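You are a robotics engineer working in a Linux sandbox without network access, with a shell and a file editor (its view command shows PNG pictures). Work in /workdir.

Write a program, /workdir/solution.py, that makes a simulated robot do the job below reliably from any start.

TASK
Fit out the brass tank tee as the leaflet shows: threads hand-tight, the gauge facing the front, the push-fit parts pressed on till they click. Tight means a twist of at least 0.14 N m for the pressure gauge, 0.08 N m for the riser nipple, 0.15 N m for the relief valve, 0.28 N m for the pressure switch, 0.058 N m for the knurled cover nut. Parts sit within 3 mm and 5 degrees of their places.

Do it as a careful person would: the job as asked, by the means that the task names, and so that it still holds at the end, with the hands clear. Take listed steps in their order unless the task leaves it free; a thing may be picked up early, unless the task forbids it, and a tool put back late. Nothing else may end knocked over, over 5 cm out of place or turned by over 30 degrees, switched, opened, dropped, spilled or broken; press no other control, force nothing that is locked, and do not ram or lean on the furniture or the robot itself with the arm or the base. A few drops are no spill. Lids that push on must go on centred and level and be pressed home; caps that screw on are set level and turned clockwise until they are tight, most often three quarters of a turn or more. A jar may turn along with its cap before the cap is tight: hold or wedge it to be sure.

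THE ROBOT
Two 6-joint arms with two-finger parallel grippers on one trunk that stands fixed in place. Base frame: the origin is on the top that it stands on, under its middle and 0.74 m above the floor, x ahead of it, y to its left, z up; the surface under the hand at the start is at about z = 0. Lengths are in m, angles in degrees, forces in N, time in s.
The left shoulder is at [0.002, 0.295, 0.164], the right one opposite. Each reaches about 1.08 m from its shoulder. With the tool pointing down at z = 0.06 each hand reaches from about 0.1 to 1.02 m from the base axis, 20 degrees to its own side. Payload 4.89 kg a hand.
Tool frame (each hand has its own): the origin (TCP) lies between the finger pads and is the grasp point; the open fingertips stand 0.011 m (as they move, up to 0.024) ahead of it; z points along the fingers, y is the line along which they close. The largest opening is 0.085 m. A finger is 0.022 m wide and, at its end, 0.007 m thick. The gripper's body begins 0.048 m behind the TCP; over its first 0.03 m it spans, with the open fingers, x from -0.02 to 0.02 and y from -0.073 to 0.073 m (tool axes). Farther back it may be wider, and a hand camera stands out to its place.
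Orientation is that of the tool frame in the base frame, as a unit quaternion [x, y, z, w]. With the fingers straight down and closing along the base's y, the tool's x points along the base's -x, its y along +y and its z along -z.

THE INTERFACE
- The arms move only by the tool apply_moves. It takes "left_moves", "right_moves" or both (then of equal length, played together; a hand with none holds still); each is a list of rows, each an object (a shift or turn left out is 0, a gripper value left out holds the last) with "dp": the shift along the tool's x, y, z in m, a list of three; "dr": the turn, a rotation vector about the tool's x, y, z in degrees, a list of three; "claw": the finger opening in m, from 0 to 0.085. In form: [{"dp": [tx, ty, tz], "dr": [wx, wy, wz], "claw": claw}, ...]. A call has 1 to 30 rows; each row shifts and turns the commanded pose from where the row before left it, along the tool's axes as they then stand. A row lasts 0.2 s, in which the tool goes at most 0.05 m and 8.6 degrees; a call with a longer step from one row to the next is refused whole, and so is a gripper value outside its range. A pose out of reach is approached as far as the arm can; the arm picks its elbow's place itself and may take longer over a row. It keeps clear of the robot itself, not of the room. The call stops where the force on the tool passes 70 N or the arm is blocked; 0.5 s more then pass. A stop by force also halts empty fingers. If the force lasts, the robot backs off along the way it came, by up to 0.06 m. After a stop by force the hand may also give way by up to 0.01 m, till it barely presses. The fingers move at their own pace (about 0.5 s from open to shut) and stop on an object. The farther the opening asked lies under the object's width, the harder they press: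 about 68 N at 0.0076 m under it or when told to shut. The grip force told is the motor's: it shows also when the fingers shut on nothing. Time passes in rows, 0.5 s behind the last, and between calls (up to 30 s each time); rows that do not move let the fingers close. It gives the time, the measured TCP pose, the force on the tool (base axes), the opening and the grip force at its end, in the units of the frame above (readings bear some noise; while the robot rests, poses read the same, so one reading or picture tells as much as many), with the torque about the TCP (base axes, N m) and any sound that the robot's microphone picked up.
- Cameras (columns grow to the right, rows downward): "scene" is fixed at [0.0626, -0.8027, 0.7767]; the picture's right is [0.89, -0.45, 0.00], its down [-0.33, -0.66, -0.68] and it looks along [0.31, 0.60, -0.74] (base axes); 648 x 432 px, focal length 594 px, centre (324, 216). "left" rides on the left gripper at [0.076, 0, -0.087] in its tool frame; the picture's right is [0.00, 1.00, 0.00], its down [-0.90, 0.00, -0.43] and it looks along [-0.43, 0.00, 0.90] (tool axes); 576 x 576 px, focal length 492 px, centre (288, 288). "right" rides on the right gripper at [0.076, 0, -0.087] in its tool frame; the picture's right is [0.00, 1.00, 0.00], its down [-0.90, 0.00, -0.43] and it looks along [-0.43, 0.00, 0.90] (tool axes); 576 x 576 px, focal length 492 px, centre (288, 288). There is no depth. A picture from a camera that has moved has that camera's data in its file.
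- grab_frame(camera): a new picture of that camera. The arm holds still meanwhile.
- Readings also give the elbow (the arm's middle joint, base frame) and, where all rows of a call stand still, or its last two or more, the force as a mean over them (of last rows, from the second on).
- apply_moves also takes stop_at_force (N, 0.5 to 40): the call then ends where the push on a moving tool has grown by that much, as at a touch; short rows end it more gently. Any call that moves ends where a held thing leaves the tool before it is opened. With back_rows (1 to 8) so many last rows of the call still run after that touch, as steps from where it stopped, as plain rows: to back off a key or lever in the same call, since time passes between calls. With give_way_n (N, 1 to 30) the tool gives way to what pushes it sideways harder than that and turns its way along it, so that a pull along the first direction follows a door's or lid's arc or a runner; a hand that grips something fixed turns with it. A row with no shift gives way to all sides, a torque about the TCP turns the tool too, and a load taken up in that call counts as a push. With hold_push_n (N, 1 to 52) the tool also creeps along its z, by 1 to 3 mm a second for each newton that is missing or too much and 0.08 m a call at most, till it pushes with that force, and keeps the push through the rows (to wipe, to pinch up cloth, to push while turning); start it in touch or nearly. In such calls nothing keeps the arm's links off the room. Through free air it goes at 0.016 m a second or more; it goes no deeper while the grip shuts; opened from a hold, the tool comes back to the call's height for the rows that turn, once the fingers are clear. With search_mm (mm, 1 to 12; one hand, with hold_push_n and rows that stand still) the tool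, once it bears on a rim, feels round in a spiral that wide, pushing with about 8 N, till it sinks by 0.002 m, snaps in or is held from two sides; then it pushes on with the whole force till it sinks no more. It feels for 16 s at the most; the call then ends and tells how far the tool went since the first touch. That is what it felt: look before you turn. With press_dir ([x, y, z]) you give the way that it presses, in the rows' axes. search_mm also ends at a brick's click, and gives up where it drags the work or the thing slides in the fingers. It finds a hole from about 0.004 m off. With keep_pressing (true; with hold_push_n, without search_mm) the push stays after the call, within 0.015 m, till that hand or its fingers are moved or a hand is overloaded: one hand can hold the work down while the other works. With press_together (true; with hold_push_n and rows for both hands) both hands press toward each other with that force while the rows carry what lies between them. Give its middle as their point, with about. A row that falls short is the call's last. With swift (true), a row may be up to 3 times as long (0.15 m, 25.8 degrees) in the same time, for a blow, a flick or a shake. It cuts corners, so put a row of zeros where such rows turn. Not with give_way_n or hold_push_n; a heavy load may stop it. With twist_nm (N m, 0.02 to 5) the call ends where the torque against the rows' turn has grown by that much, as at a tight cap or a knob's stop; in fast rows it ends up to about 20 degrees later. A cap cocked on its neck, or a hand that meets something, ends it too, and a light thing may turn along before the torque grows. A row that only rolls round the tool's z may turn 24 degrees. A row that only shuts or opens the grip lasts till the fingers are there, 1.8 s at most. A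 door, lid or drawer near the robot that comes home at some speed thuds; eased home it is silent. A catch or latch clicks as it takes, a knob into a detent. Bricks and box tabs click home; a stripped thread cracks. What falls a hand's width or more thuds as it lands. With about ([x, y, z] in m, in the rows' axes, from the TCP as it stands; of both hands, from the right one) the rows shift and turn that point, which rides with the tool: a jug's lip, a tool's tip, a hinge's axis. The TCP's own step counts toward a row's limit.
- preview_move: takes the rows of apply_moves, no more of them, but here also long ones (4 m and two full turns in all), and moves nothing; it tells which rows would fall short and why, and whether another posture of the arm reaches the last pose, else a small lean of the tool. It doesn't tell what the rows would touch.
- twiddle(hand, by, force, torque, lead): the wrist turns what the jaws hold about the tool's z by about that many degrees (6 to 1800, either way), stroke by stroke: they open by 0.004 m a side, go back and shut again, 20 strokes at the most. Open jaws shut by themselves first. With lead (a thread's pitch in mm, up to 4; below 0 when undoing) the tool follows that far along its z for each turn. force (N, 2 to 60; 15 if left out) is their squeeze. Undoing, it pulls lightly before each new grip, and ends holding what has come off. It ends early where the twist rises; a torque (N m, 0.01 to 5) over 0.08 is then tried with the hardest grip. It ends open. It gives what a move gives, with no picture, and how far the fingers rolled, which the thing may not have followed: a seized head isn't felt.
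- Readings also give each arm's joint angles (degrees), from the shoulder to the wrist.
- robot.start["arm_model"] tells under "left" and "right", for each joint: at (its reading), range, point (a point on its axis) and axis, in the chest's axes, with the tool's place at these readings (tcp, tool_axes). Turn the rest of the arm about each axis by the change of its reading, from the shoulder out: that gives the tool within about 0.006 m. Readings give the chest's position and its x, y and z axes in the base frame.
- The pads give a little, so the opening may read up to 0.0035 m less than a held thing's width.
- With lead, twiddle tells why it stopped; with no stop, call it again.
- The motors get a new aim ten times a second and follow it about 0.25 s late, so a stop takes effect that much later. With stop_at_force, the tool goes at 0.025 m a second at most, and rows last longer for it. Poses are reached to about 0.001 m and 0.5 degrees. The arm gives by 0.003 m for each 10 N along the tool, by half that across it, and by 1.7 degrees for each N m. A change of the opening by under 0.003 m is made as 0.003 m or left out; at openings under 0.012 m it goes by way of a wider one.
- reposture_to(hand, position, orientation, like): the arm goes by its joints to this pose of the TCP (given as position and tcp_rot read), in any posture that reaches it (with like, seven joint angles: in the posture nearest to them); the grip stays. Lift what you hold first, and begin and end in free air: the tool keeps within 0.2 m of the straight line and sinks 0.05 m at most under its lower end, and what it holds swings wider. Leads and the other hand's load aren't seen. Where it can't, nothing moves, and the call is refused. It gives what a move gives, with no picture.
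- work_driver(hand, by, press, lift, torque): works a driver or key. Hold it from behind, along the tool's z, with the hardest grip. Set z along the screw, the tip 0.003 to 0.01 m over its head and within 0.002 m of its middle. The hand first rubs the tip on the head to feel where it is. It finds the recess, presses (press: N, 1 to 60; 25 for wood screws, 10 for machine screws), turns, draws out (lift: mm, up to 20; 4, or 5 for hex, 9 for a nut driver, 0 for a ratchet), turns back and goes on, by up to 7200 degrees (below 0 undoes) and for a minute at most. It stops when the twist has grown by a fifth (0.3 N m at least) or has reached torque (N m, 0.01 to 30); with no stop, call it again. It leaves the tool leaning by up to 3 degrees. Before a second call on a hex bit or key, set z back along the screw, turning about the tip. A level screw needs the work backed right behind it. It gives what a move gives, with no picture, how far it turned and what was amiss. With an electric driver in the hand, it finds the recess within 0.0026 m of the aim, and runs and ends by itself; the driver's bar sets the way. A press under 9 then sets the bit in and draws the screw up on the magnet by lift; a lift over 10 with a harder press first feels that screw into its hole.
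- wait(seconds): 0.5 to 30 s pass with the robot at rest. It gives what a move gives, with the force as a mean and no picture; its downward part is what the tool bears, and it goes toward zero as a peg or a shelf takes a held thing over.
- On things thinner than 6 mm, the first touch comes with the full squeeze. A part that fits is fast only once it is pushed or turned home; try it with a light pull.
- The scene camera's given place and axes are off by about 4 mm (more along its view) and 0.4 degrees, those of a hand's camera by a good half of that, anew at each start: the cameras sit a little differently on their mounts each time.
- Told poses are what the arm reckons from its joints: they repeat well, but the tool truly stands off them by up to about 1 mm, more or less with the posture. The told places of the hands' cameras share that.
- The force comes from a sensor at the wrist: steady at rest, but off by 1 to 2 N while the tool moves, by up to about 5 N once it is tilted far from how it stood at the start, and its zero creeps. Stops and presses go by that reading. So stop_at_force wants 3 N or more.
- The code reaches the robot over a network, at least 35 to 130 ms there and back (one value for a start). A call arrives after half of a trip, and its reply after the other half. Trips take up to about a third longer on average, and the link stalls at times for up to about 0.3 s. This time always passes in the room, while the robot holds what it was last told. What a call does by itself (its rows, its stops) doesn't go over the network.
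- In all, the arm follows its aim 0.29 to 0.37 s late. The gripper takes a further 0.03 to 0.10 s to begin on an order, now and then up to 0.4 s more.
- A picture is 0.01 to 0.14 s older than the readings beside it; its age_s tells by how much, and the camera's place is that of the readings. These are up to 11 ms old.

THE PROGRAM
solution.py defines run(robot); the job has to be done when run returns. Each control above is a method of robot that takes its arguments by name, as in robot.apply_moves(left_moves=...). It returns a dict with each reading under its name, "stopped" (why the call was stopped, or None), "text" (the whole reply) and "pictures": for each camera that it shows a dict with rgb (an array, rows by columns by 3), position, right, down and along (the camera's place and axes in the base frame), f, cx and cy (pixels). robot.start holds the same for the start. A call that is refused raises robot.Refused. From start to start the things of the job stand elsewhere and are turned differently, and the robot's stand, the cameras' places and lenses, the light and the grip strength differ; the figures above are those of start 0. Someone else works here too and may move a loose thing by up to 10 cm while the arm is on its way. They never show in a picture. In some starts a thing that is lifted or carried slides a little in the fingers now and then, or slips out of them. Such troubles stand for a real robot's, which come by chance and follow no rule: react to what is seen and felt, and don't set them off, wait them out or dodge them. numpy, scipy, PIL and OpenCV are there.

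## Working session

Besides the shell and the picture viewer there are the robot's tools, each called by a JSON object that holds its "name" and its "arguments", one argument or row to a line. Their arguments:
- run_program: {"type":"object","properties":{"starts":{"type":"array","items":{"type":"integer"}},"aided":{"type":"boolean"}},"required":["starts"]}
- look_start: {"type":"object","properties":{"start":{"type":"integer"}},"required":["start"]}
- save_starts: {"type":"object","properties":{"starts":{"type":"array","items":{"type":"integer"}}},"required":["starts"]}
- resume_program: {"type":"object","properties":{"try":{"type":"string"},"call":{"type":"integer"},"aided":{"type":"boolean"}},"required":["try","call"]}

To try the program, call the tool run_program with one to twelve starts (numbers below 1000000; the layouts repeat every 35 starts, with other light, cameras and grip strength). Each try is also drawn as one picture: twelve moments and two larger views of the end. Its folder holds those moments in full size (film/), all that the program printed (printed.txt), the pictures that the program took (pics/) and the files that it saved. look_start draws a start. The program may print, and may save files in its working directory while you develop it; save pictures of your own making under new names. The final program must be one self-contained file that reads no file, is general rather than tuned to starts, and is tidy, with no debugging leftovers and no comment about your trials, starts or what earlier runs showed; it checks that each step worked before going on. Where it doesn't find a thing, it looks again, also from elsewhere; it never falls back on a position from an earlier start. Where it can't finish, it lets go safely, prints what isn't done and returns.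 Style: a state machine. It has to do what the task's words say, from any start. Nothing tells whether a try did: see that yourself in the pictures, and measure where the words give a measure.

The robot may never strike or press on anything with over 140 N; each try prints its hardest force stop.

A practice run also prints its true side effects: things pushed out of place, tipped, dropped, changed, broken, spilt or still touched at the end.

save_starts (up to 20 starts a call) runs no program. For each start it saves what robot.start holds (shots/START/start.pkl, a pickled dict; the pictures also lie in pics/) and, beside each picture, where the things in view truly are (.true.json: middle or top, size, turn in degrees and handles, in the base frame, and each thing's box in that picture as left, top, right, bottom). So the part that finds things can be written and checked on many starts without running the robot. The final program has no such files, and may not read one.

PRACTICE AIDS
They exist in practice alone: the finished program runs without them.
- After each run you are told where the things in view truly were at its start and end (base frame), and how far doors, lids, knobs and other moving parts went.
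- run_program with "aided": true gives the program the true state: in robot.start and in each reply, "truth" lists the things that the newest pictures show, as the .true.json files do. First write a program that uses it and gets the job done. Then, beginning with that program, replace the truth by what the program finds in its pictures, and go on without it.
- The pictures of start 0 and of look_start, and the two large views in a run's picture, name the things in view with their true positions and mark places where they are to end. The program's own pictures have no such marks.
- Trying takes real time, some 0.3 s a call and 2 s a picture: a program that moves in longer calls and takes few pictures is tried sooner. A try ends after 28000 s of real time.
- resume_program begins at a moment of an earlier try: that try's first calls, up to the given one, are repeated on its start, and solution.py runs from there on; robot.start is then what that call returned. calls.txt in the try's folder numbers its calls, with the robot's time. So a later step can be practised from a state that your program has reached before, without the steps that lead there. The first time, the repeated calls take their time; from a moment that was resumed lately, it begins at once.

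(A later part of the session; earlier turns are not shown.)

```bash
cd /workdir; ls; cat mk.sh; wc src/*.py; cat src/a_geom.py src/b_parts.py
```

```text
__pycache__
dev
last.sh
lg.sh
mk.sh
pics
runs
shots
solution.py
src
start0
viz
#!/bin/bash
cd /workdir; cat src/[a-h]_*.py "$@" > solution.py; python3 -m py_compile solution.py
  230  1264 10177 src/a_geom.py
  109   844  6258 src/b_parts.py
   97   798  5650 src/c_arm.py
  250  1356 12437 src/d_motion.py
  250  1751 14304 src/e_vision.py
  107   776  6198 src/f_plan.py
  144   935  7681 src/g_find.py
  297  1466 13760 src/h_job.py
 1484  9190 76465 total
from collections import Counter
from contextlib import suppress
from dataclasses import dataclass
from functools import cache, cached_property
from itertools import chain, islice, product

import cv2
import numpy as np
from scipy.spatial import ConvexHull
from scipy.spatial.transform import Rotation


# ---------------------------------------------------------------- poses and solids

X, Y, Z = np.eye(3)
DOWN = np.diag([-1.0, 1.0, -1.0, 1.0])
CUBE = np.array(list(product((-1, 1), repeat=3)))
NEIGHBOURS = np.array(list(product((0, -1, 1), repeat=3)))
BEARINGS = np.array([(np.sqrt(1 - z * z) * np.cos(2.4 * k), np.sqrt(1 - z * z) * np.sin(2.4 * k), z) for k, z in enumerate(np.linspace(-1, 1, 200))])
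RING = np.array([(np.cos(a), np.sin(a), end) for a in np.radians(range(0, 360, 15)) for end in (-1, 1)])


class Setback(Exception):
    """A step did not work; the state machine decides what to try next."""


def shift(x=0.0, y=0.0, z=0.0):
    pose = np.eye(4)
    pose[:3, 3] = x, y, z
    return pose


def turn(axis, degrees):
    pose = np.eye(4)
    pose[:3, :3] = cv2.Rodrigues(np.radians(degrees) * np.asarray(axis, float))[0]
    return pose


def inverse(pose):
    return np.linalg.inv(pose)


def apply(pose, points):
    return np.asarray(points) @ pose[:3, :3].T + pose[:3, 3]


def unit(vectors):
    return vectors / np.maximum(np.linalg.norm(vectors, axis=-1, keepdims=True), 1e-12)


def rotation_vector(pose):
    return Rotation.from_matrix(pose[:3, :3]).as_rotvec(degrees=True)


def nudge(step):
    """A shift by step[:3] and a turn by step[3:] degrees."""
    return shift(*step[:3]) @ turn(step[3:], 1)


def deviation(pose, other):
    """The step that takes one pose to the other, in the axes of the first."""
    way = inverse(pose) @ other
    return np.r_[way[:3, 3], rotation_vector(way)]


def heading(pose):
    """Turn of a pose about the vertical, in degrees."""
    return np.degrees(np.arctan2(-pose[0, 1], pose[1, 1]))


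def wrap(degrees, period=360.0):
    return (degrees + period / 2) % period - period / 2


def between(start, end, stride, sweep):
    """Poses along the straight way from start (left out) to end."""
    way, spin = end[:3, 3] - start[:3, 3], rotation_vector(inverse(start) @ end)
    count = max(1, int(np.ceil(max(np.linalg.norm(way) / stride, np.linalg.norm(spin) / sweep))))
    return np.array([shift(*way * k) @ start @ turn(spin, k) for k in np.arange(1, count + 1) / count])


@dataclass(frozen=True)
class Solid:
    """A box, or a cylinder about its own z. Only sharp solids give edges to fit."""
    colour: str
    round: bool
    pose: np.ndarray
    half: np.ndarray
    sharp: bool = True


def block(colour, xs, ys, zs, sharp=True):
    """A box from its spans in mm; a single number is a centred length."""
    spans = np.array([s if isinstance(s, tuple) else (-s / 2, s / 2) for s in (xs, ys, zs)]) / 1000
    return Solid(colour, False, shift(*spans.mean(1)), np.ptp(spans, axis=1) / 2, sharp)


def drum(colour, width, span, axis='z', at=(0, 0, 0), sharp=True):
    """A cylinder from its diameter and its span along an axis, in mm."""
    lying = {'x': turn(Y, 90), 'y': turn(X, -90), 'z': np.eye(4)}[axis]
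    pose = shift(*np.divide(at, 1000)) @ lying @ shift(z=sum(span) / 2000)
    return Solid(colour, True, pose, np.array([width, width, span[1] - span[0]]) / 2000, sharp)


class Shape:
    """Solids in one frame, with distance and line-of-sight queries.

    It is looked for by its colour. A sided shape is a round body with something at its side.
    """

    def __init__(self, solids, colour=None, sided=False):
        self.solids = list(solids)
        self.colour, self.sided = colour or self.solids[0].colour, sided
        self.inward = np.array([inverse(s.pose) for s in self.solids])
        self.half = np.array([s.half for s in self.solids])
        self.round = np.array([s.round for s in self.solids])
        self.plain = self.round.all() and np.allclose(self.inward[:, :2, 2:], 0)

    def placed(self, pose):
        return [Solid(s.colour, s.round, pose @ s.pose, s.half, s.sharp) for s in self.solids]

    def local(self, points):
        return points @ self.inward[:, :3, :3].transpose(0, 2, 1) + self.inward[:, None, :3, 3]

    def distances(self, points):
        """Signed distance from every solid (rows) to every point (columns)."""
        local = np.abs(self.local(points))
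        local[self.round, :, :2] = np.linalg.norm(local[self.round, :, :2], axis=2, keepdims=True) * [1, 0]
        beyond = local - self.half[:, None]
        return np.linalg.norm(np.maximum(beyond, 0), axis=2) + np.minimum(beyond.max(2), 0)

    def hits(self, eye, rays, shrink=0.0):
        """Where each ray enters each solid, in ray lengths; inf where it misses."""
        start = self.local(eye[None])
        way = rays @ self.inward[:, :3, :3].transpose(0, 2, 1) + 1e-12
        half = np.maximum(self.half - shrink, 1e-6)[:, None]
        enter, leave = (-np.sign(way) * half - start) / way, (np.sign(way) * half - start) / way
        start, way, radius = start[self.round, :, :2], way[self.round, :, :2], half[self.round, :, 0]
        a, b, c = (way ** 2).sum(2), (start * way).sum(2), (start ** 2).sum(2) - radius ** 2
        square = b * b - a * c
        root = np.where(square > 0, np.sqrt(np.abs(square)), -1.0)
        enter[self.round, :, 0], leave[self.round, :, 0] = (-b - root) / a, (-b + root) / a
        enter, leave = enter.max(2), leave.min(2)
        return np.where((enter < leave) & (leave > 0), enter, np.inf)

    def in_sight(self, eye, points, shrink=0.0004):
        return self.hits(eye, points - eye, shrink).min(0) > 1

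    def outline(self, eye, spacing):
        """Points and directions along the edges and silhouettes that are in sight from eye."""
        points, ways = [], []
        for solid, seen_from in zip(self.solids, self.local(eye[None])[:, 0]):
            if not solid.sharp:
                continue
            half = solid.half
            if solid.round:
                angle = np.linspace(0, 2 * np.pi, max(12, int(2 * np.pi * half[0] / spacing)), endpoint=False)
                rim = np.c_[np.cos(angle), np.sin(angle), 0 * angle]
                pieces = [(rim * half + end * half * Z, np.cross(Z, rim)) for end in (-1, 1)]
                spread = np.arccos(min(1.0, half[0] / max(np.hypot(*seen_from[:2]), 1e-9)))
                flanks = np.arctan2(seen_from[1], seen_from[0]) + np.array([-spread, spread])
                lines = [(np.cos(a) * X + np.sin(a) * Y, 2) for a in flanks]
            else:
                pieces = []
                lines = [(np.roll([0, a, b], k), k) for k in range(3) for a, b in product((-1, 1), repeat=2)]
            for middle, k in lines:
                count = int(2 * half[k] / spacing)
                spots = (2 * np.arange(count)[:, None] + 1 - count) / max(count, 1) * np.eye(3)[k]
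                pieces.append(((middle + spots) * half, np.tile(np.eye(3)[k], (count, 1))))
            points += [apply(solid.pose, p) for p, _ in pieces]
            ways += [w @ solid.pose[:3, :3].T for _, w in pieces]
        points, ways = np.concatenate(points), np.concatenate(ways)
        seen = self.in_sight(eye, points)
        return points[seen], ways[seen]

    @cache
    def skin(self, spacing):
        """Points all over the outer surface, with their normals and the index of their solid."""
        points, normals, owners = [], [], []
        for index, solid in enumerate(self.solids):
            ticks = [np.linspace(-1, 1, 2 * max(1, round(2 * h / spacing)) + 1)[1::2] for h in solid.half]
            for k, end in product(range(3), (-1.0, 1.0)):
                face = np.array(list(product(*ticks[:k], [end], *ticks[k + 1:])))
                normal = np.tile(end * np.eye(3)[k], (len(face), 1))
                if solid.round and k < 2:
                    normal = unit(face * [1, 1, 0])
                    face = normal + face * Z
                keep = (np.hypot(*face[:, :2].T) < 1.001) | (not solid.round)
                points.append(apply(solid.pose, face[keep] * solid.half))
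                normals.append(normal[keep] @ solid.pose[:3, :3].T)
                owners += [index] * keep.sum()
        points, normals = np.concatenate(points), np.concatenate(normals)
        outer = self.distances(points + 0.0002 * normals).min(0) > 0
        return points[outer], normals[outer], np.array(owners)[outer]

    @cached_property
    def middle(self):
        return self.skin(self.size / 20)[0].mean(0)

    @cached_property
    def size(self):
        return np.linalg.norm(np.ptp(self.corners, axis=0))

    @cached_property
    def corners(self):
        return np.concatenate([apply(s.pose, s.half * (RING if s.round else CUBE)) for s in self.solids])

    @cached_property
    def rests(self):
        """The poses in which it can stand or lie on a flat top at the origin, upright first."""
        planes = ConvexHull(self.corners).equations
        heights = -planes @ np.r_[self.middle, 1]
        feet = self.middle + heights[:, None] * planes[:, :3]
        steady = (feet @ planes[:, :3].T + planes[:, 3]).max(1) < 0.0002
        rests = [np.eye(4)]
        for plane in planes[steady][np.argsort(heights[steady])]:
            up = -plane[:3]
            if all(abs(up[2] - rest[2, 2]) > 0.2 if self.plain else up @ rest[2, :3] < 0.9 for rest in rests):
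                tip = turn(Y, -np.degrees(np.arccos(np.clip(up[2], -1, 1)))) @ turn(Z, -np.degrees(np.arctan2(up[1], up[0])))
                rests.append(shift(z=-plane[3]) @ tip)
        return rests

    @cached_property
    def looks(self):
        """For each colour: points of the surface, their normals, and how fully they show from each of the BEARINGS."""
        points, normals, owners = self.skin(self.size / 12)
        colours = np.array([solid.colour for solid in self.solids])[owners]
        eyes = self.middle + 4 * self.size * BEARINGS
        shown = np.maximum(BEARINGS @ normals.T, 0) * [self.in_sight(eye, points) for eye in eyes]
        return {str(c): (points[colours == c], normals[colours == c], shown[:, colours == c]) for c in np.unique(colours)}


# ---------------------------------------------------------------- what the kit looks like (mm)

def lathe(axis, at, start, *sections):
    """Drums end to end from start; each section is (colour, diameter, where it ends)."""
    starts = [start] + [end for _, _, end in sections]
    return [drum(colour, width, (begin, end), axis, at) for begin, (colour, width, end) in zip(starts, sections)]


def screws(top, *places):
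    return [drum('grey', 7.3, (top - 1, top + 0.5), at=(x, y, 0)) for x, y in places]


def port(y, bore, boss):
    return lathe('z', (0, y, 0), 55, ('brass', boss, 79.7), ('dark', bore, 79.8))


def clamp(y):
    return [drum('grey', 38.6, (y - 9.7, y + 9.7), 'y', (0, 0, 47.3)), block('grey', 64.5, (y - 9.7, y + 9.7), (46, 53.2))]


SHAPES = {
    'tee': Shape([
        block('wood', 90, 382, (0, 15.3)), *screws(15.3, *product((-30, 30), (-175.8, 175.8))),
        drum('brass', 32.6, (-170, 170), 'y', (0, 0, 49.8)), *clamp(82.9), *clamp(-85.9),
        drum('brass', 44, (160, 180), 'y', (0, 0, 49), sharp=False), drum('brass', 38, (-180, -160), 'y', (0, 0, 49), sharp=False),
        *port(125, 15.8, 23.6), *port(40, 15.8, 23.6), *port(-45, 23.4, 31.2), drum('brass', 29, (55, 77), at=(0, -125, 0), sharp=False),
        *lathe('z', (0, -125, 0), 77, ('copper', 22, 107), ('shade', 19.5, 107.1))], 'brass'),
    'left rack': Shape([block('wood', 250, 70, (0, 37.5)), *screws(37.5, (-116, 26), (116, -26))]),
    'right rack': Shape([block('wood', 220, 90, (0, 37.5)), *screws(37.5, (-101, 36), (101, -36))]),
    'leaflet': Shape([
        *Shape([block('grey', (0, 1), 421, (0, 316))]).placed(shift(-0.0955) @ turn(Y, 29)),
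        block('grey', (-20, 96), 400, (0, 130), sharp=False)]),
    'gauge': Shape([
        *lathe('x', (0, 0, 48.9), -16.1, ('dial', 49.5, -16), ('dark', 55, -9.2), ('grey', 53.7, 7.2), ('grey', 49.3, 11.5)),
        drum('brass', 15, (9, 23), sharp=False), drum('brass', 13, (0, 9))], 'grey'),
    'nipple': Shape(lathe('z', (0, 0, 0), 0, ('brass', 13.2, 101.3), ('shade', 8.1, 101.4))),
    'relief': Shape([
        drum('brass', 21, (0, 9)), drum('brass', 29, (9, 22.4), sharp=False),
        *lathe('z', (0, 0, 0), 22.4, ('brass', 26.6, 52.7), ('brass', 26.3, 73.6), ('red', 22.4, 75.5)),
        *lathe('x', (0, 0, 36.8), -21.4, ('shade', 16.5, -21.3), ('brass', 22.7, 0))], sided=True),
    'switch': Shape([
        block('grey', 56.5, 84, (17.3, 23.6)), block('dark', 44.5, 74.8, (23.6, 40.6)), block('grey', 29.6, 50, (40.6, 49.2)),
        drum('grey', 20, (0, 17.3)), *lathe('z', (0, 0, 0), 49.2, ('dark', 15.4, 69), ('grey', 16.8, 71), ('grey', 4.9, 87.5))]),
    'cover': Shape([block('grey', 56, 86, (0, 52)), drum('dark', 7, (51.6, 52.1))]),
    'nut': Shape(lathe('z', (0, 0, 0), 0, ('brass', 15.5, 13.6), ('brass', 11.7, 16))),
    'valve': Shape([
        *lathe('z', (0, 0, 0), -0.1, ('shade', 24.5, 0), ('grey', 30.9, 5), ('brass', 34.8, 27.2), ('brass', 34.8, 54.8), ('brass', 34.8, 77),
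               ('blue', 30.9, 82), ('shade', 24.5, 82.1)),
        drum('brass', 12, (-29.4, 0), 'x', (0, 0, 41)), block('red', (-33.5, -29.4), 45.5, (35.5, 46.5))], 'brass', sided=True),
    'pipe': Shape(lathe('z', (0, 0, 0), 0, ('blue', 21.9, 109.5), ('shade', 16.9, 109.6))),
    'cap': Shape(lathe('z', (0, 0, 0), 0, ('grey', 31.2, 4.5), ('brass', 34.6, 26.7), ('brass', 30.7, 29.4), ('brass', 27.8, 30.8)), 'brass'),
}
# For each rack: the colour that gives it away, and where the feet of its parts stand in it.
RACKS = {
    'left rack': ('red', {'gauge': shift(-0.08, 0, 0.029), 'nipple': shift(0, 0, 0.006), 'relief': shift(0.08, 0, 0.029)}),
    'right rack': ('blue', {'switch': shift(-0.0502, 0, 0.02), 'pipe': shift(0.0645, 0, 0.006)}),
}
BENCH = np.array([(-0.35, -0.68), (0.49, 0.68)])  # its corners, from the tee


@dataclass(frozen=True)
class Handle:
    """A place where a part can be gripped."""
    height: float     # over its foot
    width: float      # between the pads
    jaws: tuple = ()  # headings of the tool that meet its flats; empty where it is round


@dataclass(frozen=True)
class Step:
    """How one part is held and fitted. Its frame stands at its foot, turned as it is to end."""
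    part: str
    title: str
    joint: str          # 'thread', 'push' or 'slip'
    base: str           # what it goes onto
    seat: tuple         # its foot when home, in the frame of the base
    repeat: int         # the turn after which it looks the same; 0 for any
    hold: float         # height of the TCP over its foot while it is fitted
    handles: tuple      # the first is the one it is fitted by
    twist: float = 0.0  # the torque to turn it to, well over the least that counts as tight
    pitch: float = 0.0  # how far its thread draws it down in a turn
    turns: int = 3      # from the start of its thread till it is tight

    @property
    def width(self):
        return self.handles[0].width

    @property
    def jaws(self):
        return self.handles[0].jaws


FLATS, EDGES, HEXAGON = (90, 270), (0, 180), tuple(range(0, 360, 60))
STEPS = [
    Step('gauge', 'pressure gauge', 'thread', 'tee', (0, 0.125, 0.072), 360, 0.061,
         (Handle(0.052, 0.0228, FLATS), Handle(0.049, 0.054, EDGES)), 0.28, 0.0014),
    Step('nipple', 'riser nipple', 'thread', 'tee', (0, 0.04, 0.072), 0, 0.088,
         (Handle(0.075, 0.0133), Handle(0.03, 0.0133)), 0.22, 0.0014),
    Step('relief', 'relief valve', 'thread', 'tee', (0, -0.045, 0.072), 360, 0.079, (Handle(0.063, 0.0248, HEXAGON),), 0.3, 0.0018),
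    Step('switch', 'pressure switch', 'thread', 'tee', (0, 0.04, 0.164), 180, 0.049,
         (Handle(0.033, 0.046, FLATS), Handle(0.061, 0.0155)), 0.45, 0.0014),
    Step('cover', 'switch cover', 'slip', 'switch', (0, 0, 0.028), 180, 0.045, (Handle(0.03, 0.056, FLATS),)),
    Step('nut', 'knurled cover nut', 'thread', 'switch', (0, 0, 0.08), 0, 0.028, (Handle(0.008, 0.0153),), 0.12, 0.0009, 6),
    Step('valve', 'ball valve', 'push', 'tee', (0, -0.125, 0.083), 360, 0.076, (Handle(0.066, 0.034), Handle(0.017, 0.034))),
    Step('pipe', 'blue pipe', 'push', 'valve', (0, 0, 0.057), 0, 0.098, (Handle(0.085, 0.022), Handle(0.03, 0.022))),
    Step('cap', 'end cap', 'push', 'pipe', (0, 0, 0.085), 0, 0.027, (Handle(0.016, 0.034),)),
]
```

```bash
cd /workdir; cat src/c_arm.py src/d_motion.py
```

```text
# ---------------------------------------------------------------- the arms

CAMERA_MOUNT = np.array([[0, -0.9023, -0.4312, 0.076], [1, 0, 0, 0], [0, -0.4312, 0.9023, -0.087], [0, 0, 0, 1]])
JOINT_RANGE = np.array([[-165, -90, 8, -60, -75, -171], [165, 105, 152, 265, 75, 171]])


def fingertip(opening):
    """How far the fingertips stand ahead of the TCP."""
    return 0.024 - 0.013 * (opening / 0.085) ** 2.6


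def gripper_balls(opening):
    """Balls (x, y, z, radius) that fill the gripper and its camera, in the tool frame."""
    tip, side = fingertip(opening), opening / 2
    finger = [(x, side + 0.0038, tip - z, 0.0042) for x in (-0.007, 0.007) for z in (0.004, 0.012)]
    finger += [(x, side + 0.007, tip - z, 0.0075) for x in (-0.005, 0.005) for z in (0.021, 0.033)]
    finger += [(0, side + 0.012, tip - 0.046, 0.014), (0, side / 2 + 0.034, -0.046, 0.016), (0, side / 2 + 0.034, -0.07, 0.02)]
    body = [(0, 0, -0.074, 0.028), (0, 0, -0.1, 0.042), (0, 0, -0.135, 0.042), (0.05, 0, -0.12, 0.022), (0.082, 0, -0.103, 0.028)]
    return np.array(finger + [(x, -y, z, r) for x, y, z, r in finger] + body)


class Arm:
    """Closed-form kinematics in the elbow-up posture.

    The joints are pan, shoulder, elbow, wrist pitch, sideways lean and roll, in degrees.
    """

    # Per link: radius and number of balls; column, shoulder, upper arm, elbow, forearm, three wrist links.
    LINKS = [(0.066, 4), (0.062, 4), (0.052, 8), (0.06, 4), (0.042, 10), (0.044, 5), (0.044, 4), (0.044, 5)]

    def __init__(self, model, chest):
        point, axis = np.array(model['point']), np.array(model['axis'])
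        self.foot = point[0] + chest
        self.side = axis[0, 2]
        across = (point - point[0]) @ axis[1]
        flat = point - np.outer(across, axis[1])
        self.shoulder_offset, self.elbow_offset, self.wrist_offset = across[[1, 3, 5]]
        self.upper, self.fore = np.linalg.norm(flat[3] - flat[1]), np.linalg.norm(flat[4] - flat[3])
        self.wrist = abs((point[6] - point[5]) @ axis[5])
        self.tool = abs((model['tcp'] - point[5]) @ axis[6])
        self.radii = np.concatenate([[radius] * count for radius, count in self.LINKS])
        self.link = np.repeat(np.arange(len(self.LINKS)), [count for _, count in self.LINKS])

    def joints(self, reading):
        pan, shoulder, _, elbow, pitch, lean, roll = reading
        return np.array([self.side * pan, shoulder, elbow, pitch, self.side * (90 - lean), self.side * roll])

    def reading(self, joints):
        pan, shoulder, elbow, pitch, lean, roll = joints
        return np.array([self.side * pan, shoulder, 0, elbow, pitch, 90 - self.side * lean, self.side * roll])

    def forward(self, joints):
        """Tool poses and the centres of the links' balls for rows of joints."""
        pan, shoulder, elbow, pitch, lean, roll = np.radians(np.atleast_2d(joints)).T[:, :, None]
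        out, across = np.cos(pan) * X + np.sin(pan) * Y, np.cos(pan) * Y - np.sin(pan) * X

        def along(angle):
            return np.sin(angle) * out + np.cos(angle) * Z

        bend = self.foot + self.upper * along(shoulder)
        knuckle = bend + self.fore * along(shoulder + elbow)
        ahead = along(shoulder + elbow - pitch + np.pi / 2)
        z = np.cos(lean) * along(shoulder + elbow - pitch + np.pi) + np.sin(lean) * across
        x = -np.cos(roll) * ahead - np.sin(roll) * np.cross(z, ahead)
        outer, inner, hand = (across * d for d in (self.shoulder_offset, self.elbow_offset, self.wrist_offset))
        centre = knuckle + hand + self.wrist * ahead
        poses = np.tile(np.eye(4), (len(x), 1, 1))
        poses[:, :3] = np.stack([x, np.cross(z, x), z, centre + self.tool * z], axis=2)
        foot = self.foot + 0 * out
        ends = [(foot - 0.12 * Z, foot + 0.045 * Z), (foot + 0.3 * outer, foot + 1.14 * outer),
                ((7 * foot + bend) / 8 + outer, bend + outer), (bend + 0.2 * outer, bend + 1.1 * outer), (bend + inner, knuckle + inner),
                (knuckle - 0.1 * hand, knuckle + hand), (knuckle + hand - 0.015 * ahead, centre + 0.01 * ahead),
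                (centre - 0.02 * z, centre + 0.09 * z)]
        return poses, np.concatenate([np.linspace(a, b, n, axis=1) for (a, b), (_, n) in zip(ends, self.LINKS)], axis=1)

    def solve(self, poses):
        """Joints for each pose; NaN where it is out of reach."""
        poses = np.reshape(poses, (-1, 4, 4))
        x, z = poses[:, :3, 0], poses[:, :3, 2]
        centre = poses[:, :3, 3] - self.tool * z - self.foot
        with np.errstate(invalid='ignore'):
            pan = np.arctan2(centre[:, 1], centre[:, 0]) - np.arcsin(self.wrist_offset / np.hypot(*centre[:, :2].T))
            out, across = np.c_[np.cos(pan), np.sin(pan), 0 * pan], np.c_[-np.sin(pan), np.cos(pan), 0 * pan]
            ahead = unit(np.cross(z, across))
            knuckle = centre - self.wrist * ahead
            reach, height = (knuckle * out).sum(1), knuckle[:, 2]
            elbow = np.arccos((reach ** 2 + height ** 2 - self.upper ** 2 - self.fore ** 2) / (2 * self.upper * self.fore))
        shoulder = np.arctan2(reach, height) - np.arctan2(self.fore * np.sin(elbow), self.upper + self.fore * np.cos(elbow))
        pitch = shoulder + elbow + np.arctan2(ahead[:, 2], (ahead * out).sum(1))
        lean = np.arcsin(np.clip((z * across).sum(1), -1, 1))
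        roll = np.arctan2(-(x * np.cross(z, ahead)).sum(1), -(x * ahead).sum(1))
        joints = np.degrees(np.c_[pan, shoulder, elbow, pitch, lean, roll])
        joints[:, 0] = wrap(joints[:, 0])
        joints[~((joints >= JOINT_RANGE[0]) & (joints <= JOINT_RANGE[1])).all(1)] = np.nan
        return joints


# ---------------------------------------------------------------- moving

# Kept clear at all times: the bench top, the walls, the shelf, the camera post and the arms' feet.
ROOM = [
    block('wood', 4000, 4000, (-100, 0)), block('wood', (750, 1500), 4000, 4000), block('wood', 4000, (780, 1500), 4000),
    block('wood', (612, 1500), 4000, (555, 1500)), drum('dark', 110, (0, 60), at=(-10, 0, 0)), block('dark', (-100, 90), 70, (0, 115)),
    *Shape([drum('dark', 46, (0, 750))]).placed(shift(0.01, 0, 0.1) @ turn(Y, -14)),
    *(drum('dark', 152, (0, 45), at=(60, y, 0)) for y in (-420, 420))]
# Kept clear until the leaflet and the racks have been found.
UNSEEN = {'leaflet': block('grey', (370, 900), 1100, (0, 280)), 'left rack': block('wood', (200, 600), (0, 350), (0, 112)),
          'right rack': block('wood', (200, 600), (-600, -250), (0, 120))}
PARKING = np.array([(pan, lean, 85 - lean, 85, 0, 0) for pan in (35, 50, 20, 70, 5, 95, 125, -15) for lean in (-20, -40)], float)
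SHOULDER_GAP, LINK_GAP, TRAVEL_GAP, CLOSE_GAP = 0.03, 0.008, 0.014, 0.0015


@dataclass(eq=False)
class Thing:
    """Something on the bench."""
    name: str
    shape: Shape
    pose: np.ndarray = None  # where it was last known to stand; kept clear till it is found elsewhere
    sure: bool = False       # whether it is known to be there still
    hold: np.ndarray = None  # its pose in the tool frame while it is held
    fell: np.ndarray = None  # where it left the fingers; it may then lie any way up


class Hand:
    """One arm with its gripper and camera. It keeps track of the commanded pose."""

    def __init__(self, cell, name):
        self.cell, self.name = cell, name
        self.arm = Arm(cell.robot.start['arm_model'][name], np.array(cell.robot.start['chest position']))
        self.pose = self.measured
        self.load = None
        self.mount = np.eye(4)  # how its camera truly sits, against how it is told to
        self.clicked = False

    def reading(self, key):
        return self.cell.reply[f'{self.name}_{key}']

    @property
    def measured(self):
        pose = shift(*self.reading('position'))
        pose[:3, :3] = Rotation.from_quat(self.reading('tcp_rot')).as_matrix()
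        return pose

    @property
    def joints(self):
        return self.arm.joints(self.reading('joint angles'))

    @property
    def opening(self):
        return min(self.reading('grip_width'), 0.085)

    @property
    def other(self):
        return next(hand for hand in self.cell.hands if hand is not self)

    def balls(self, joints, opening=None, hold=None):
        """Centres and radii of the balls of links, gripper and load, in this order."""
        tool = gripper_balls(self.opening if opening is None else opening)
        if hold is not None:
            shape, pose = hold
            points = apply(pose, shape.skin(0.012)[0])
            tool = np.r_[tool, np.c_[points, np.full(len(points), 0.003)]]
        poses, links = self.arm.forward(joints)
        carried = tool[:, :3] @ poses[:, :3, :3].transpose(0, 2, 1) + poses[:, None, :3, 3]
        return np.concatenate([links, carried], axis=1), np.r_[self.arm.radii, tool[:, 3]]

    def room(self, joints, gap, opening=None, hold=None, without=(), alone=False):
        """Spare clearance beyond the shoulder at each row of joints. With alone, the other arm is taken to make way."""
        joints = np.atleast_2d(joints)
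        spare = np.full(len(joints), -1.0)
        valid = ~np.isnan(joints).any(1)
        if not valid.any():
            return spare
        centres, radii = self.balls(joints[valid], opening, hold)
        link = np.r_[self.arm.link, np.full(len(radii) - len(self.arm.link), 8)]
        padded = radii + np.where(link < 8, LINK_GAP, gap)
        moving, outer, inner = link > 0, link >= 5, link <= 2
        things = self.cell.obstacles(*without).distances(centres[:, link > 1].reshape(-1, 3)).min(0)
        gaps = [things.reshape(len(centres), -1) - padded[link > 1]]
        others, other_radii = self.other.balls(self.other.joints)
        count = (self.other.arm.link == 0).sum() if alone else len(other_radii)
        pairs = [(moving, others[:, :count], other_radii[:count] + 0.012), (outer, centres[:, inner], radii[inner] + 0.012),
                 (link == 8, centres[:, link == 4], radii[link == 4] + 0.01)]
        for mine, theirs, their_radii in pairs:
            apart = np.linalg.norm(centres[:, mine, None] - theirs[:, None], axis=3)
            gaps.append((apart - their_radii).min(2) - padded[mine])
        spare[valid] = np.concatenate(gaps, axis=1).min(1)
        return spare

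    def can_pan(self, joints):
        """Whether the shoulder housing clears everything on the way round to these joints."""
        links = self.arm.forward(np.linspace(self.joints, joints, 30))[1][:, self.arm.link == 1]
        spare = self.cell.obstacles().distances(links.reshape(-1, 3)).min(0).reshape(30, -1).min(1)
        return spare.min() >= min(Arm.LINKS[1][0] + SHOULDER_GAP, spare[0] - 0.001)

    def send(self, rows, **options):
        reply = self.cell.call('apply_moves', **{f'{self.name}_moves': rows}, **options)
        self.clicked |= 'heard: snap' in reply['text']
        if self.load and ('left the tool' in (reply['stopped'] or '') or self.opening < 0.004):
            thing, self.load, self.pose = self.load, None, self.measured
            thing.sure, thing.hold, thing.fell = False, None, self.pose[:3, 3]
            raise Setback(f'the {thing.name} slipped out of the fingers')
        return reply['stopped']

    def follow(self, poses, **options):
        """Run through poses, one a row. Returns why it was stopped, or None."""
        for first in range(0, len(poses), 28):
            rows = []
            for pose in poses[first:first + 28]:
                step = inverse(self.pose) @ pose
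                rows.append({'dp': step[:3, 3].tolist(), 'dr': rotation_vector(step).tolist()})
                self.pose = pose
            stopped = self.send(rows + [{}] * (not options), **options)
            error = deviation(self.pose, self.measured)
            astray = np.linalg.norm(error[:3]) > 0.003 or np.linalg.norm(error[3:]) > 1.5
            if stopped or 'hold_push_n' in options:
                self.pose = self.measured
            elif not options:
                self.pose = self.pose @ nudge(error * (1.0 if astray else 0.3))
            if stopped:
                return stopped
        return None

    def line(self, pose, stride=0.03, sweep=6.0, **options):
        return self.follow(between(self.pose, pose, stride, sweep), **options)

    def grip(self, opening):
        self.send([{'claw': float(np.clip(opening, 0, 0.085))}])

    def swing(self, *stations):
        """Rows of joints through the stations, spaced to suit the rows of a move."""
        path = []
        for start, end in zip(stations, stations[1:]):
            if np.abs(end - start).max() < 0.2:
                continue
            poses = self.arm.forward(np.linspace(start, end, 13))[0]
            stride = np.linalg.norm(np.diff(poses[:, :3, 3], axis=0), axis=1).max()
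            sweep = Rotation.from_matrix(poses[:-1, :3, :3].transpose(0, 2, 1) @ poses[1:, :3, :3]).magnitude().max()
            count = int(12 * max(stride / 0.035, np.degrees(sweep) / 7.5)) + 1
            path.append(np.linspace(start, end, count + 1)[1:])
        return path

    def raised(self, joints, height):
        pose = self.arm.forward(joints)[0][0]
        lifted = self.arm.solve(shift(z=max(0.0, height - pose[2, 3])) @ pose)[0]
        return joints if np.isnan(lifted).any() else lifted

    def route(self, goal):
        """Legs of a free way to the goal joints: direct, over the top, or by a detour."""
        if not self.can_pan(goal):
            return None
        start = self.joints
        hold = self.load and (self.load.shape, self.load.hold)
        ends = self.room([start, goal], TRAVEL_GAP, hold=hold) - 0.001
        for attempt in range(120):
            height = (0.0, 0.2, 0.28, 0.36, 0.44)[attempt % 5]
            via = [self.raised(start, height), self.raised(goal, height)]
            if attempt >= 5:
                middle = (via[0] + via[1]) / 2 + self.cell.dice.normal(size=6) * [25, 18, 22, 0, 0, 30]
                middle[3:5] = middle[1] + middle[2], 0
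                via.insert(1, np.clip(middle, *JOINT_RANGE))
            legs = self.swing(start, *via, goal)
            path = np.concatenate([[start], *legs])
            easing = 0.002 * np.arange(len(path))
            least = np.minimum(0, np.minimum(ends[0] + easing, ends[1] + easing[::-1]))
            if (self.room(path, TRAVEL_GAP, hold=hold) >= least).all() and all(map(self.can_pan, via)):
                return legs
        return None

    @property
    def parking(self):
        places = PARKING * [-self.arm.side, 1, 1, 1, 1, 1]
        return places[self.room(places, TRAVEL_GAP) > 0]

    def unfold(self):
        """Bring an arm that stands in another posture into the elbow-up one."""
        for joints in self.parking:
            if np.abs(self.arm.solve(self.measured)[0] - self.joints).max() < 5:
                return
            pose = self.arm.forward(joints)[0][0]
            with suppress(Setback):
                self.cell.call('reposture_to', hand=self.name, position=pose[:3, 3].tolist(), like=self.arm.reading(joints).tolist(),
                               orientation=Rotation.from_matrix(pose[:3, :3]).as_quat().tolist())
                self.pose = self.measured

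    def park(self, worth=lambda joints: 0):
        for goal in sorted(self.parking, key=worth, reverse=True):
            legs = self.route(goal)
            if legs is not None:
                return self.run(legs)

    def make_way(self, spots, radii):
        """Park this arm clear of the balls that the other one needs."""
        def spare(joints):
            centres, own = self.balls(joints)
            moving = slice((self.arm.link == 0).sum(), None)
            return min((np.linalg.norm(centres[0, moving, None] - spots, axis=2) - radii - own[moving, None]).min(), 0.1)

        if spare(self.joints) < 0.05:
            self.park(spare)

    def run(self, legs):
        for leg in legs:
            poses = self.arm.forward(leg)[0]
            stopped = self.follow(np.r_[between(self.pose, poses[0], 0.045, 8.0), poses[1:]])
            if stopped or np.linalg.norm(self.pose[:3, 3] - poses[-1, :3, 3]) > 0.006:
                raise Setback(f'the {self.name} arm did not get there: {stopped}')

    def travel(self, pose, then=(), sight=np.empty((0, 3))):
        """Go to a pose through free air, once the other arm is clear of it, of the poses in then and of a line of sight."""
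        joints = self.arm.solve(np.array([pose, *then]))
        if np.isnan(joints[0]).any():
            raise Setback(f'out of reach of the {self.name} arm')
        centres, radii = self.balls(np.r_[joints[~np.isnan(joints[:, 0])], np.linspace(self.joints, joints[0], 5)[1:-1]])
        self.other.make_way(np.r_[centres.reshape(-1, 3), sight], np.r_[np.tile(radii, len(centres)), np.zeros(len(sight))])
        legs = self.route(joints[0])
        if legs is None:
            raise Setback(f'no free way for the {self.name} arm')
        self.run(legs)


class Cell:
    """The robot, its latest readings and what is known of the bench."""

    def __init__(self, robot):
        self.robot, self.reply = robot, robot.start
        self.dice = np.random.default_rng(0)
        self.things = {name: Thing(name, shape) for name, shape in SHAPES.items()}
        self.hands = [Hand(self, 'left'), Hand(self, 'right')]

    def call(self, tool, **arguments):
        try:
            self.reply = {**self.reply, **getattr(self.robot, tool)(**arguments)}
        except self.robot.Refused as refusal:
            raise Setback(f'{tool} was refused: {refusal}') from None
        return self.reply

    def scenery(self, *without):
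        """All that is known to stand on the bench."""
        known = [t for t in self.things.values() if t.pose is not None and t.hold is None and t not in without]
        return Shape(ROOM + [solid for thing in known for solid in thing.shape.placed(thing.pose)])

    def obstacles(self, *without):
        unseen = [solid for name, solid in UNSEEN.items() if self.things[name].pose is None]
        return Shape(self.scenery(*without).solids + unseen)
```

```bash
cd /workdir; cat src/f_plan.py src/g_find.py
```

```text
# ---------------------------------------------------------------- choosing grips and places

APPROACH = 0.085


@dataclass
class Plan:
    """Which hand takes a part how, and where to: its seat if final, else a free spot on the bench."""
    hand: Hand
    grip: np.ndarray
    width: float
    goal: np.ndarray
    final: bool


def grasp(height, yaw, lean=0.0, back=0.0):
    """A tool pose in a part's frame: aimed at its axis at a height, leaning about the closing line."""
    return shift(z=height) @ turn(Z, yaw) @ turn(Y, lean) @ DOWN @ shift(z=-back)


def opened(width):
    return min(0.085, width + 0.026)


def clear_approach(hand, pose, width, thing):
    """Whether the open hand can come along its fingers to pose, shut to a width there and leave upward."""
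    poses = np.array([pose, pose @ shift(z=-0.03), shift(z=0.05) @ pose, pose @ shift(z=-APPROACH), shift(z=APPROACH) @ pose])
    joints = hand.arm.solve(poses)
    if np.isnan(joints).any() or np.ptp(joints, axis=0).max() > 60:
        return False
    return (all(hand.room(rows, CLOSE_GAP, opening, None, [thing], alone=True).min() >= 0
                for rows, opening in ((joints, opened(width)), (joints[0], width))) and hand.can_pan(joints[0]))


def strain(hand, poses):
    """How awkward poses are for an arm: folded, stretched, leaning or rolled near its limit."""
    joints = hand.arm.solve(poses).T
    return ((joints[2] - 105) / 35) ** 2 + (joints[5] / 140) ** 4 + (joints[4] / 40) ** 2


def fitting_plans(cell, step, seat):
    """Grips from above that serve both to pick the upright part and to fit it, best first."""
    thing, found = cell.things[step.part], []
    for hand, yaw in product(cell.hands if thing.pose[2, 2] > 0.97 else (), step.jaws or np.arange(0, 360, 15) - heading(thing.pose)):
        grip = grasp(step.hold, yaw)
        if not clear_approach(hand, thing.pose @ grip, step.width, thing):
            continue
        spare = hand.room(hand.arm.solve(shift(z=0.012) @ thing.pose @ grip), 0, opened(step.width), None, [thing], alone=True)[0]
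        for spin in range(0, 360, step.repeat or 45):
            goal = seat @ turn(Z, spin)
            cost = strain(hand, np.array([thing.pose @ grip, goal @ grip])) @ [1, 2] - 200 * min(spare, 0.012)
            cost += 5 * (step.joint == 'thread' and hand.arm.solve(goal @ grip)[0, 5] > 110)
            if not np.isnan(cost):
                found.append((cost, Plan(hand, grip, step.width, goal, True)))
    plans = (plan for _, plan in sorted(found, key=lambda option: option[0]))
    return (plan for plan in plans if clear_approach(plan.hand, shift(z=0.012) @ plan.goal @ plan.grip, step.width, thing))


def free_spots(cell, thing):
    """Bare places on the bench that an arm reaches with ease, the roomiest and nearest first."""
    spots = apply(cell.things['tee'].pose, list(product(np.arange(-0.2, 0.31, 0.05), np.arange(-0.55, 0.56, 0.05), [0.0])))
    space = cell.obstacles(thing).distances(spots + 0.03 * Z)[1:].min(0)
    radius = np.min([np.linalg.norm(spots - hand.arm.foot * [1, 1, 0], axis=1) for hand in cell.hands], axis=0)
    worth = np.minimum(space, 0.14) - 0.1 * np.linalg.norm(spots - thing.pose[:3, 3], axis=1)
    return [spots[k] for k in np.argsort(-worth) if space[k] > 0.085 and 0.3 < radius[k] < 0.6]


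def bench_grips(shape, step, rest, next_rest):
    """Grips that point down and clear both the bench and the part in two of its rests: (grip, width), best first."""
    up, found = np.array([rest[2], next_rest[2]]), []
    level = np.degrees(np.arctan2(up[0, 1], up[0, 0])) + np.array([0, 180])
    for rank, handle in enumerate(step.handles):
        balls = gripper_balls(opened(handle.width))
        both = np.r_[balls, gripper_balls(handle.width)]
        for yaw, lean in product(handle.jaws or (level if abs(up[0, 2]) < 0.9 else range(0, 360, 20)), range(-180, 180, 10)):
            slopes = up[:, :3] @ grasp(handle.height, yaw, lean)[:3, 1:3]
            if slopes[:, 1].max() > -0.4 or np.abs(slopes[:, 0]).max() > 0.6:
                continue
            for back in np.arange(0.002, 0.027, 0.001):
                grip = grasp(handle.height, yaw, lean, back)
                over_bench = apply(grip, both[:, :3]) @ up[:, :3].T + up[:, 3] - both[:, 3:]
                if over_bench.min() > CLOSE_GAP + 0.0003 and (shape.distances(apply(grip, balls[:, :3])) - balls[:, 3]).min() > 0.001:
                    found.append((np.arccos(-slopes[:, 1].clip(-1)) ** 2 @ [2, 1] + 0.3 * rank + 20 * back, grip, handle.width))
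                    break
    return [option[1:] for option in sorted(found, key=lambda option: option[0])]


def moving_plans(cell, step):
    """Grips that bring a part to a free spot: upright if that can be, else less head down, else as it lies."""
    thing, spots = cell.things[step.part], free_spots(cell, cell.things[step.part])[:30]
    upright, *others = sorted(thing.shape.rests, key=lambda rest: -rest[2, 2])
    halfway = [rest for rest in others if thing.pose[2, 2] < -0.3 < rest[2, 2]]
    for rest in [upright, *halfway, shift(*-thing.pose[:2, 3]) @ thing.pose]:
        centred = shift(*-apply(rest, thing.shape.middle)[:2]) @ rest
        places = np.array([shift(*spot) @ turn(Z, spin) @ centred for spot in spots for spin in range(0, 360, 30)]).reshape(-1, 4, 4)
        # A part that is left lying has to be within reach of the grip that stands it up.
        sequels = [] if rest is upright else [grip for grip, _ in bench_grips(thing.shape, step, rest, upright)[:2]]
        for (grip, width), hand in product(bench_grips(thing.shape, step, thing.pose, rest)[:60], cell.hands):
            if not clear_approach(hand, thing.pose @ grip, width, thing):
                continue
            costs = strain(hand, places @ grip) + np.arange(len(places)) / 120
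            for place in places[np.argsort(costs)[:min(60, np.isfinite(costs).sum())]]:
                onward = (clear_approach(either, place @ sequel, width, thing) for either, sequel in product(cell.hands, sequels))
                if clear_approach(hand, place @ grip, width, thing) and (not sequels or any(onward)):
                    yield Plan(hand, grip, width, place, False)


# ---------------------------------------------------------------- finding

ANY_WAY, FACING = range(0, 360, 20), range(-30, 31, 10)


def look(cell, points, distance, others, hands=None, yaws=range(0, 360, 30), avoid=()):
    """A picture from a place that shows as many of the points as can be, and not from the places in avoid."""
    target, options = points.mean(0), []
    for hand in hands or cell.hands:
        stances = list(product(yaws, (10, -10, -25, 28), (1.0, 1.35) if distance < 0.4 else (1.0, 0.8)))
        turns = [turn(Z, yaw) @ DOWN @ turn(Y, tilt) @ CAMERA_MOUNT for yaw, tilt, _ in stances]
        poses = [shift(*target) @ shift(*-camera[:3, 3]) @ camera @ shift(z=-distance * stance[2]) @ inverse(CAMERA_MOUNT)
                 for camera, stance in zip(turns, stances)]
        joints = hand.arm.solve(np.array(poses))
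        for index in np.flatnonzero(hand.room(joints, TRAVEL_GAP, alone=True) >= 0):
            view, (_, tilt, scale) = View(hand, joints[index]), stances[index]
            shown = view.shows(points, others, 0.002).mean()
            effort = np.abs(joints[index] - hand.joints) @ [1, 0.5, 0.5, 0.3, 0.3, 0.2] + 300 * np.linalg.norm(target - hand.arm.foot)
            stale = sum(np.linalg.norm(view.eye - eye) < 0.5 * distance for eye in avoid)
            if shown > 0:
                options.append((shown - effort / 1500 - abs(tilt) / 300 - 0.4 * abs(scale - 1) - 0.4 * stale, view, joints[index]))
    options.sort(key=lambda option: -option[0])
    for _, view, joints in islice((option for option in options if option[1].hand.can_pan(option[2])), 8):
        with suppress(Setback):
            view.hand.travel(view.told @ inverse(CAMERA_MOUNT), sight=np.linspace(view.eye, target, 12))
            return Picture(view.hand)
    return None


def on_bench(cell, points):
    tee = cell.things['tee'].pose
    flat = points[:, :2] if tee is None else apply(inverse(tee), points)[:, :2]
    low, high = ((0.0, -0.7), (0.75, 0.7)) if tee is None else BENCH
    return ((flat > low) & (flat < high)).all(1)


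def sweep(cell, near, distance, album):
    """The album's pictures, then new ones till all the bench that can be seen has been, outward from near."""
    unseen = np.array(list(product(np.arange(-0.1, 0.71, 0.03), np.arange(-0.9, 0.9, 0.03), [0.012])))
    unseen = unseen[on_bench(cell, unseen) & (cell.scenery().distances(unseen)[1:].min(0) > 0.008)]
    for index in range(len(album) + 30):
        if index >= len(album):
            if not len(unseen):
                return
            apart = np.linalg.norm(unseen[:, None] - unseen, axis=2)
            worth = np.exp(-(apart / (0.4 * distance)) ** 2).sum(1) ** 0.5 / (0.3 + np.linalg.norm(unseen - near, axis=1))
            apart = apart[worth.argmax()]
            picture = look(cell, unseen[apart < 0.45 * distance], distance, cell.scenery())
            unseen = unseen[apart > (0.04 if picture else 0.1)]
            if picture is None:
                continue
            album.append(picture)
        picture = album[min(index, len(album) - 1)]
        yield picture
        near_enough = np.linalg.norm(unseen - picture.eye, axis=1) < 1.35 * distance
        unseen = unseen[~(near_enough & picture.shows(unseen, cell.scenery(), 0.012))]


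def locate(cell, thing, rests, yaws=ANY_WAY, shape=None, album=None, distances=(0.52, 0.33)):
    """Find a thing: its last place and pictures of the bench give hints, and a close look at each hint decides."""
    shape, others, refuted = shape or thing.shape, cell.scenery(thing), []
    near = thing.fell if thing.fell is not None else thing.pose[:3, 3] if thing.pose is not None else 0.35 * X

    def seen(picture, *hints):
        rough = guesses(shape, rests, yaws, picture, others, lambda points: on_bench(cell, points))
        return sightings(shape, [*hints, *rough], picture, others)

    def hints():
        if thing.pose is not None:
            yield SURE, thing.pose
        for distance, pictures in zip(distances, ([] if album is None else album, [])):
            for picture in sweep(cell, near, distance, pictures):
                yield from seen(picture)

    for likeness, pose in hints():
        centre, eyes = apply(pose, shape.middle), []
        if likeness < HINT or sum(np.linalg.norm(centre - spot) < 0.015 for spot in refuted) >= 1 + (likeness > SURE):
            continue
        refuted.append(centre)
        while likeness > HINT and len(eyes) < 3:
            points = apply(pose, shape.skin(shape.size / 7)[0])
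            close = look(cell, points[points[:, 2] > 0.004], np.clip(1.15 * shape.size, 0.22, 0.6), others, avoid=eyes)
            hint, around = pose, [shift(*step) @ pose for step in NEIGHBOURS[::3] * min(shape.size / 25, 0.015)]
            likeness, pose = (close and seen(close, *around) or [(0, None)])[0]
            if likeness > SURE and np.linalg.norm(apply(pose, shape.middle) - apply(hint, shape.middle)) < 0.015:
                thing.pose, thing.sure = pose, True
                return close
            eyes.append(close and close.eye)
    raise Setback(f'the {thing.name} was not found')


def calibrate(hand):
    """Learn how a hand's camera sits from pictures of the tee taken all round it. Returns the tee's pose."""
    cell, tee = hand.cell, hand.cell.things['tee']
    others, pictures = cell.scenery(tee), []
    points = apply(tee.pose @ shift(y=-0.04 * hand.arm.side, z=0.078), 0.02 * RING[::8] * [1, 4, 0])
    for yaw, distance in zip((0, 90, 180, 270), (0.21, 0.34, 0.21, 0.24)):
        pictures.append(look(cell, points, distance, others, [hand], (yaw, yaw - 20, yaw + 20)))
    pictures, pose = [picture for picture in pictures if picture], tee.pose
    if len(pictures) >= 3:
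        for slack in (0.006, 0.002):
            pose = fit(tee.shape, pose, pictures, others, UPRIGHT, slack, calibrate=True)
        if np.median([picture.support(tee.shape, pose, others) for picture in pictures]) > SURE:
            return pose
    hand.mount = np.eye(4)
    raise Setback(f'the {hand.name} camera could not be checked on the tee')


def loaded_rack(name):
    colour, slots = RACKS[name]
    return Shape(SHAPES[name].solids + [solid for part, slot in slots.items() for solid in SHAPES[part].placed(slot)], colour)


def survey(cell, album):
    """Find the tee, the leaflet and the racks with their parts."""
    things, level = cell.things, [np.eye(4)]
    for name in ('tee', 'leaflet'):
        if things[name].pose is None:
            locate(cell, things[name], level, FACING, album=album)
    for name, (_, slots) in RACKS.items():
        if things[name].pose is None:
            locate(cell, things[name], level, FACING, loaded_rack(name), album)
        for part, slot in slots.items():
            things[part].pose, things[part].sure = things[name].pose @ slot, True
    poses = [calibrate(hand) for hand in cell.hands]
    things['tee'].pose = poses[0] @ nudge(deviation(*poses) / 2)


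def usual_rests(thing):
    """How a part may be found: standing, or lying if it is apt to; any way up once it has fallen."""
    rests = thing.shape.rests
    return rests if thing.fell is not None else rests[:6] if thing.shape.sided else rests[:1]


def track(cell, thing, hand):
    """Check in a new picture that a thing is still where it was, and better its pose."""
    picture, others = Picture(hand), cell.scenery(thing)
    pose = refit(thing.shape, thing.pose, picture, others, UPRIGHT if abs(thing.pose[2, 2]) > 0.99 else TIPPED, 0.006)
    if not picture.confirms(thing.shape, pose, others):
        thing.sure = False
        raise Setback(f'the {thing.name} is no longer where it was')
    thing.pose = pose
```

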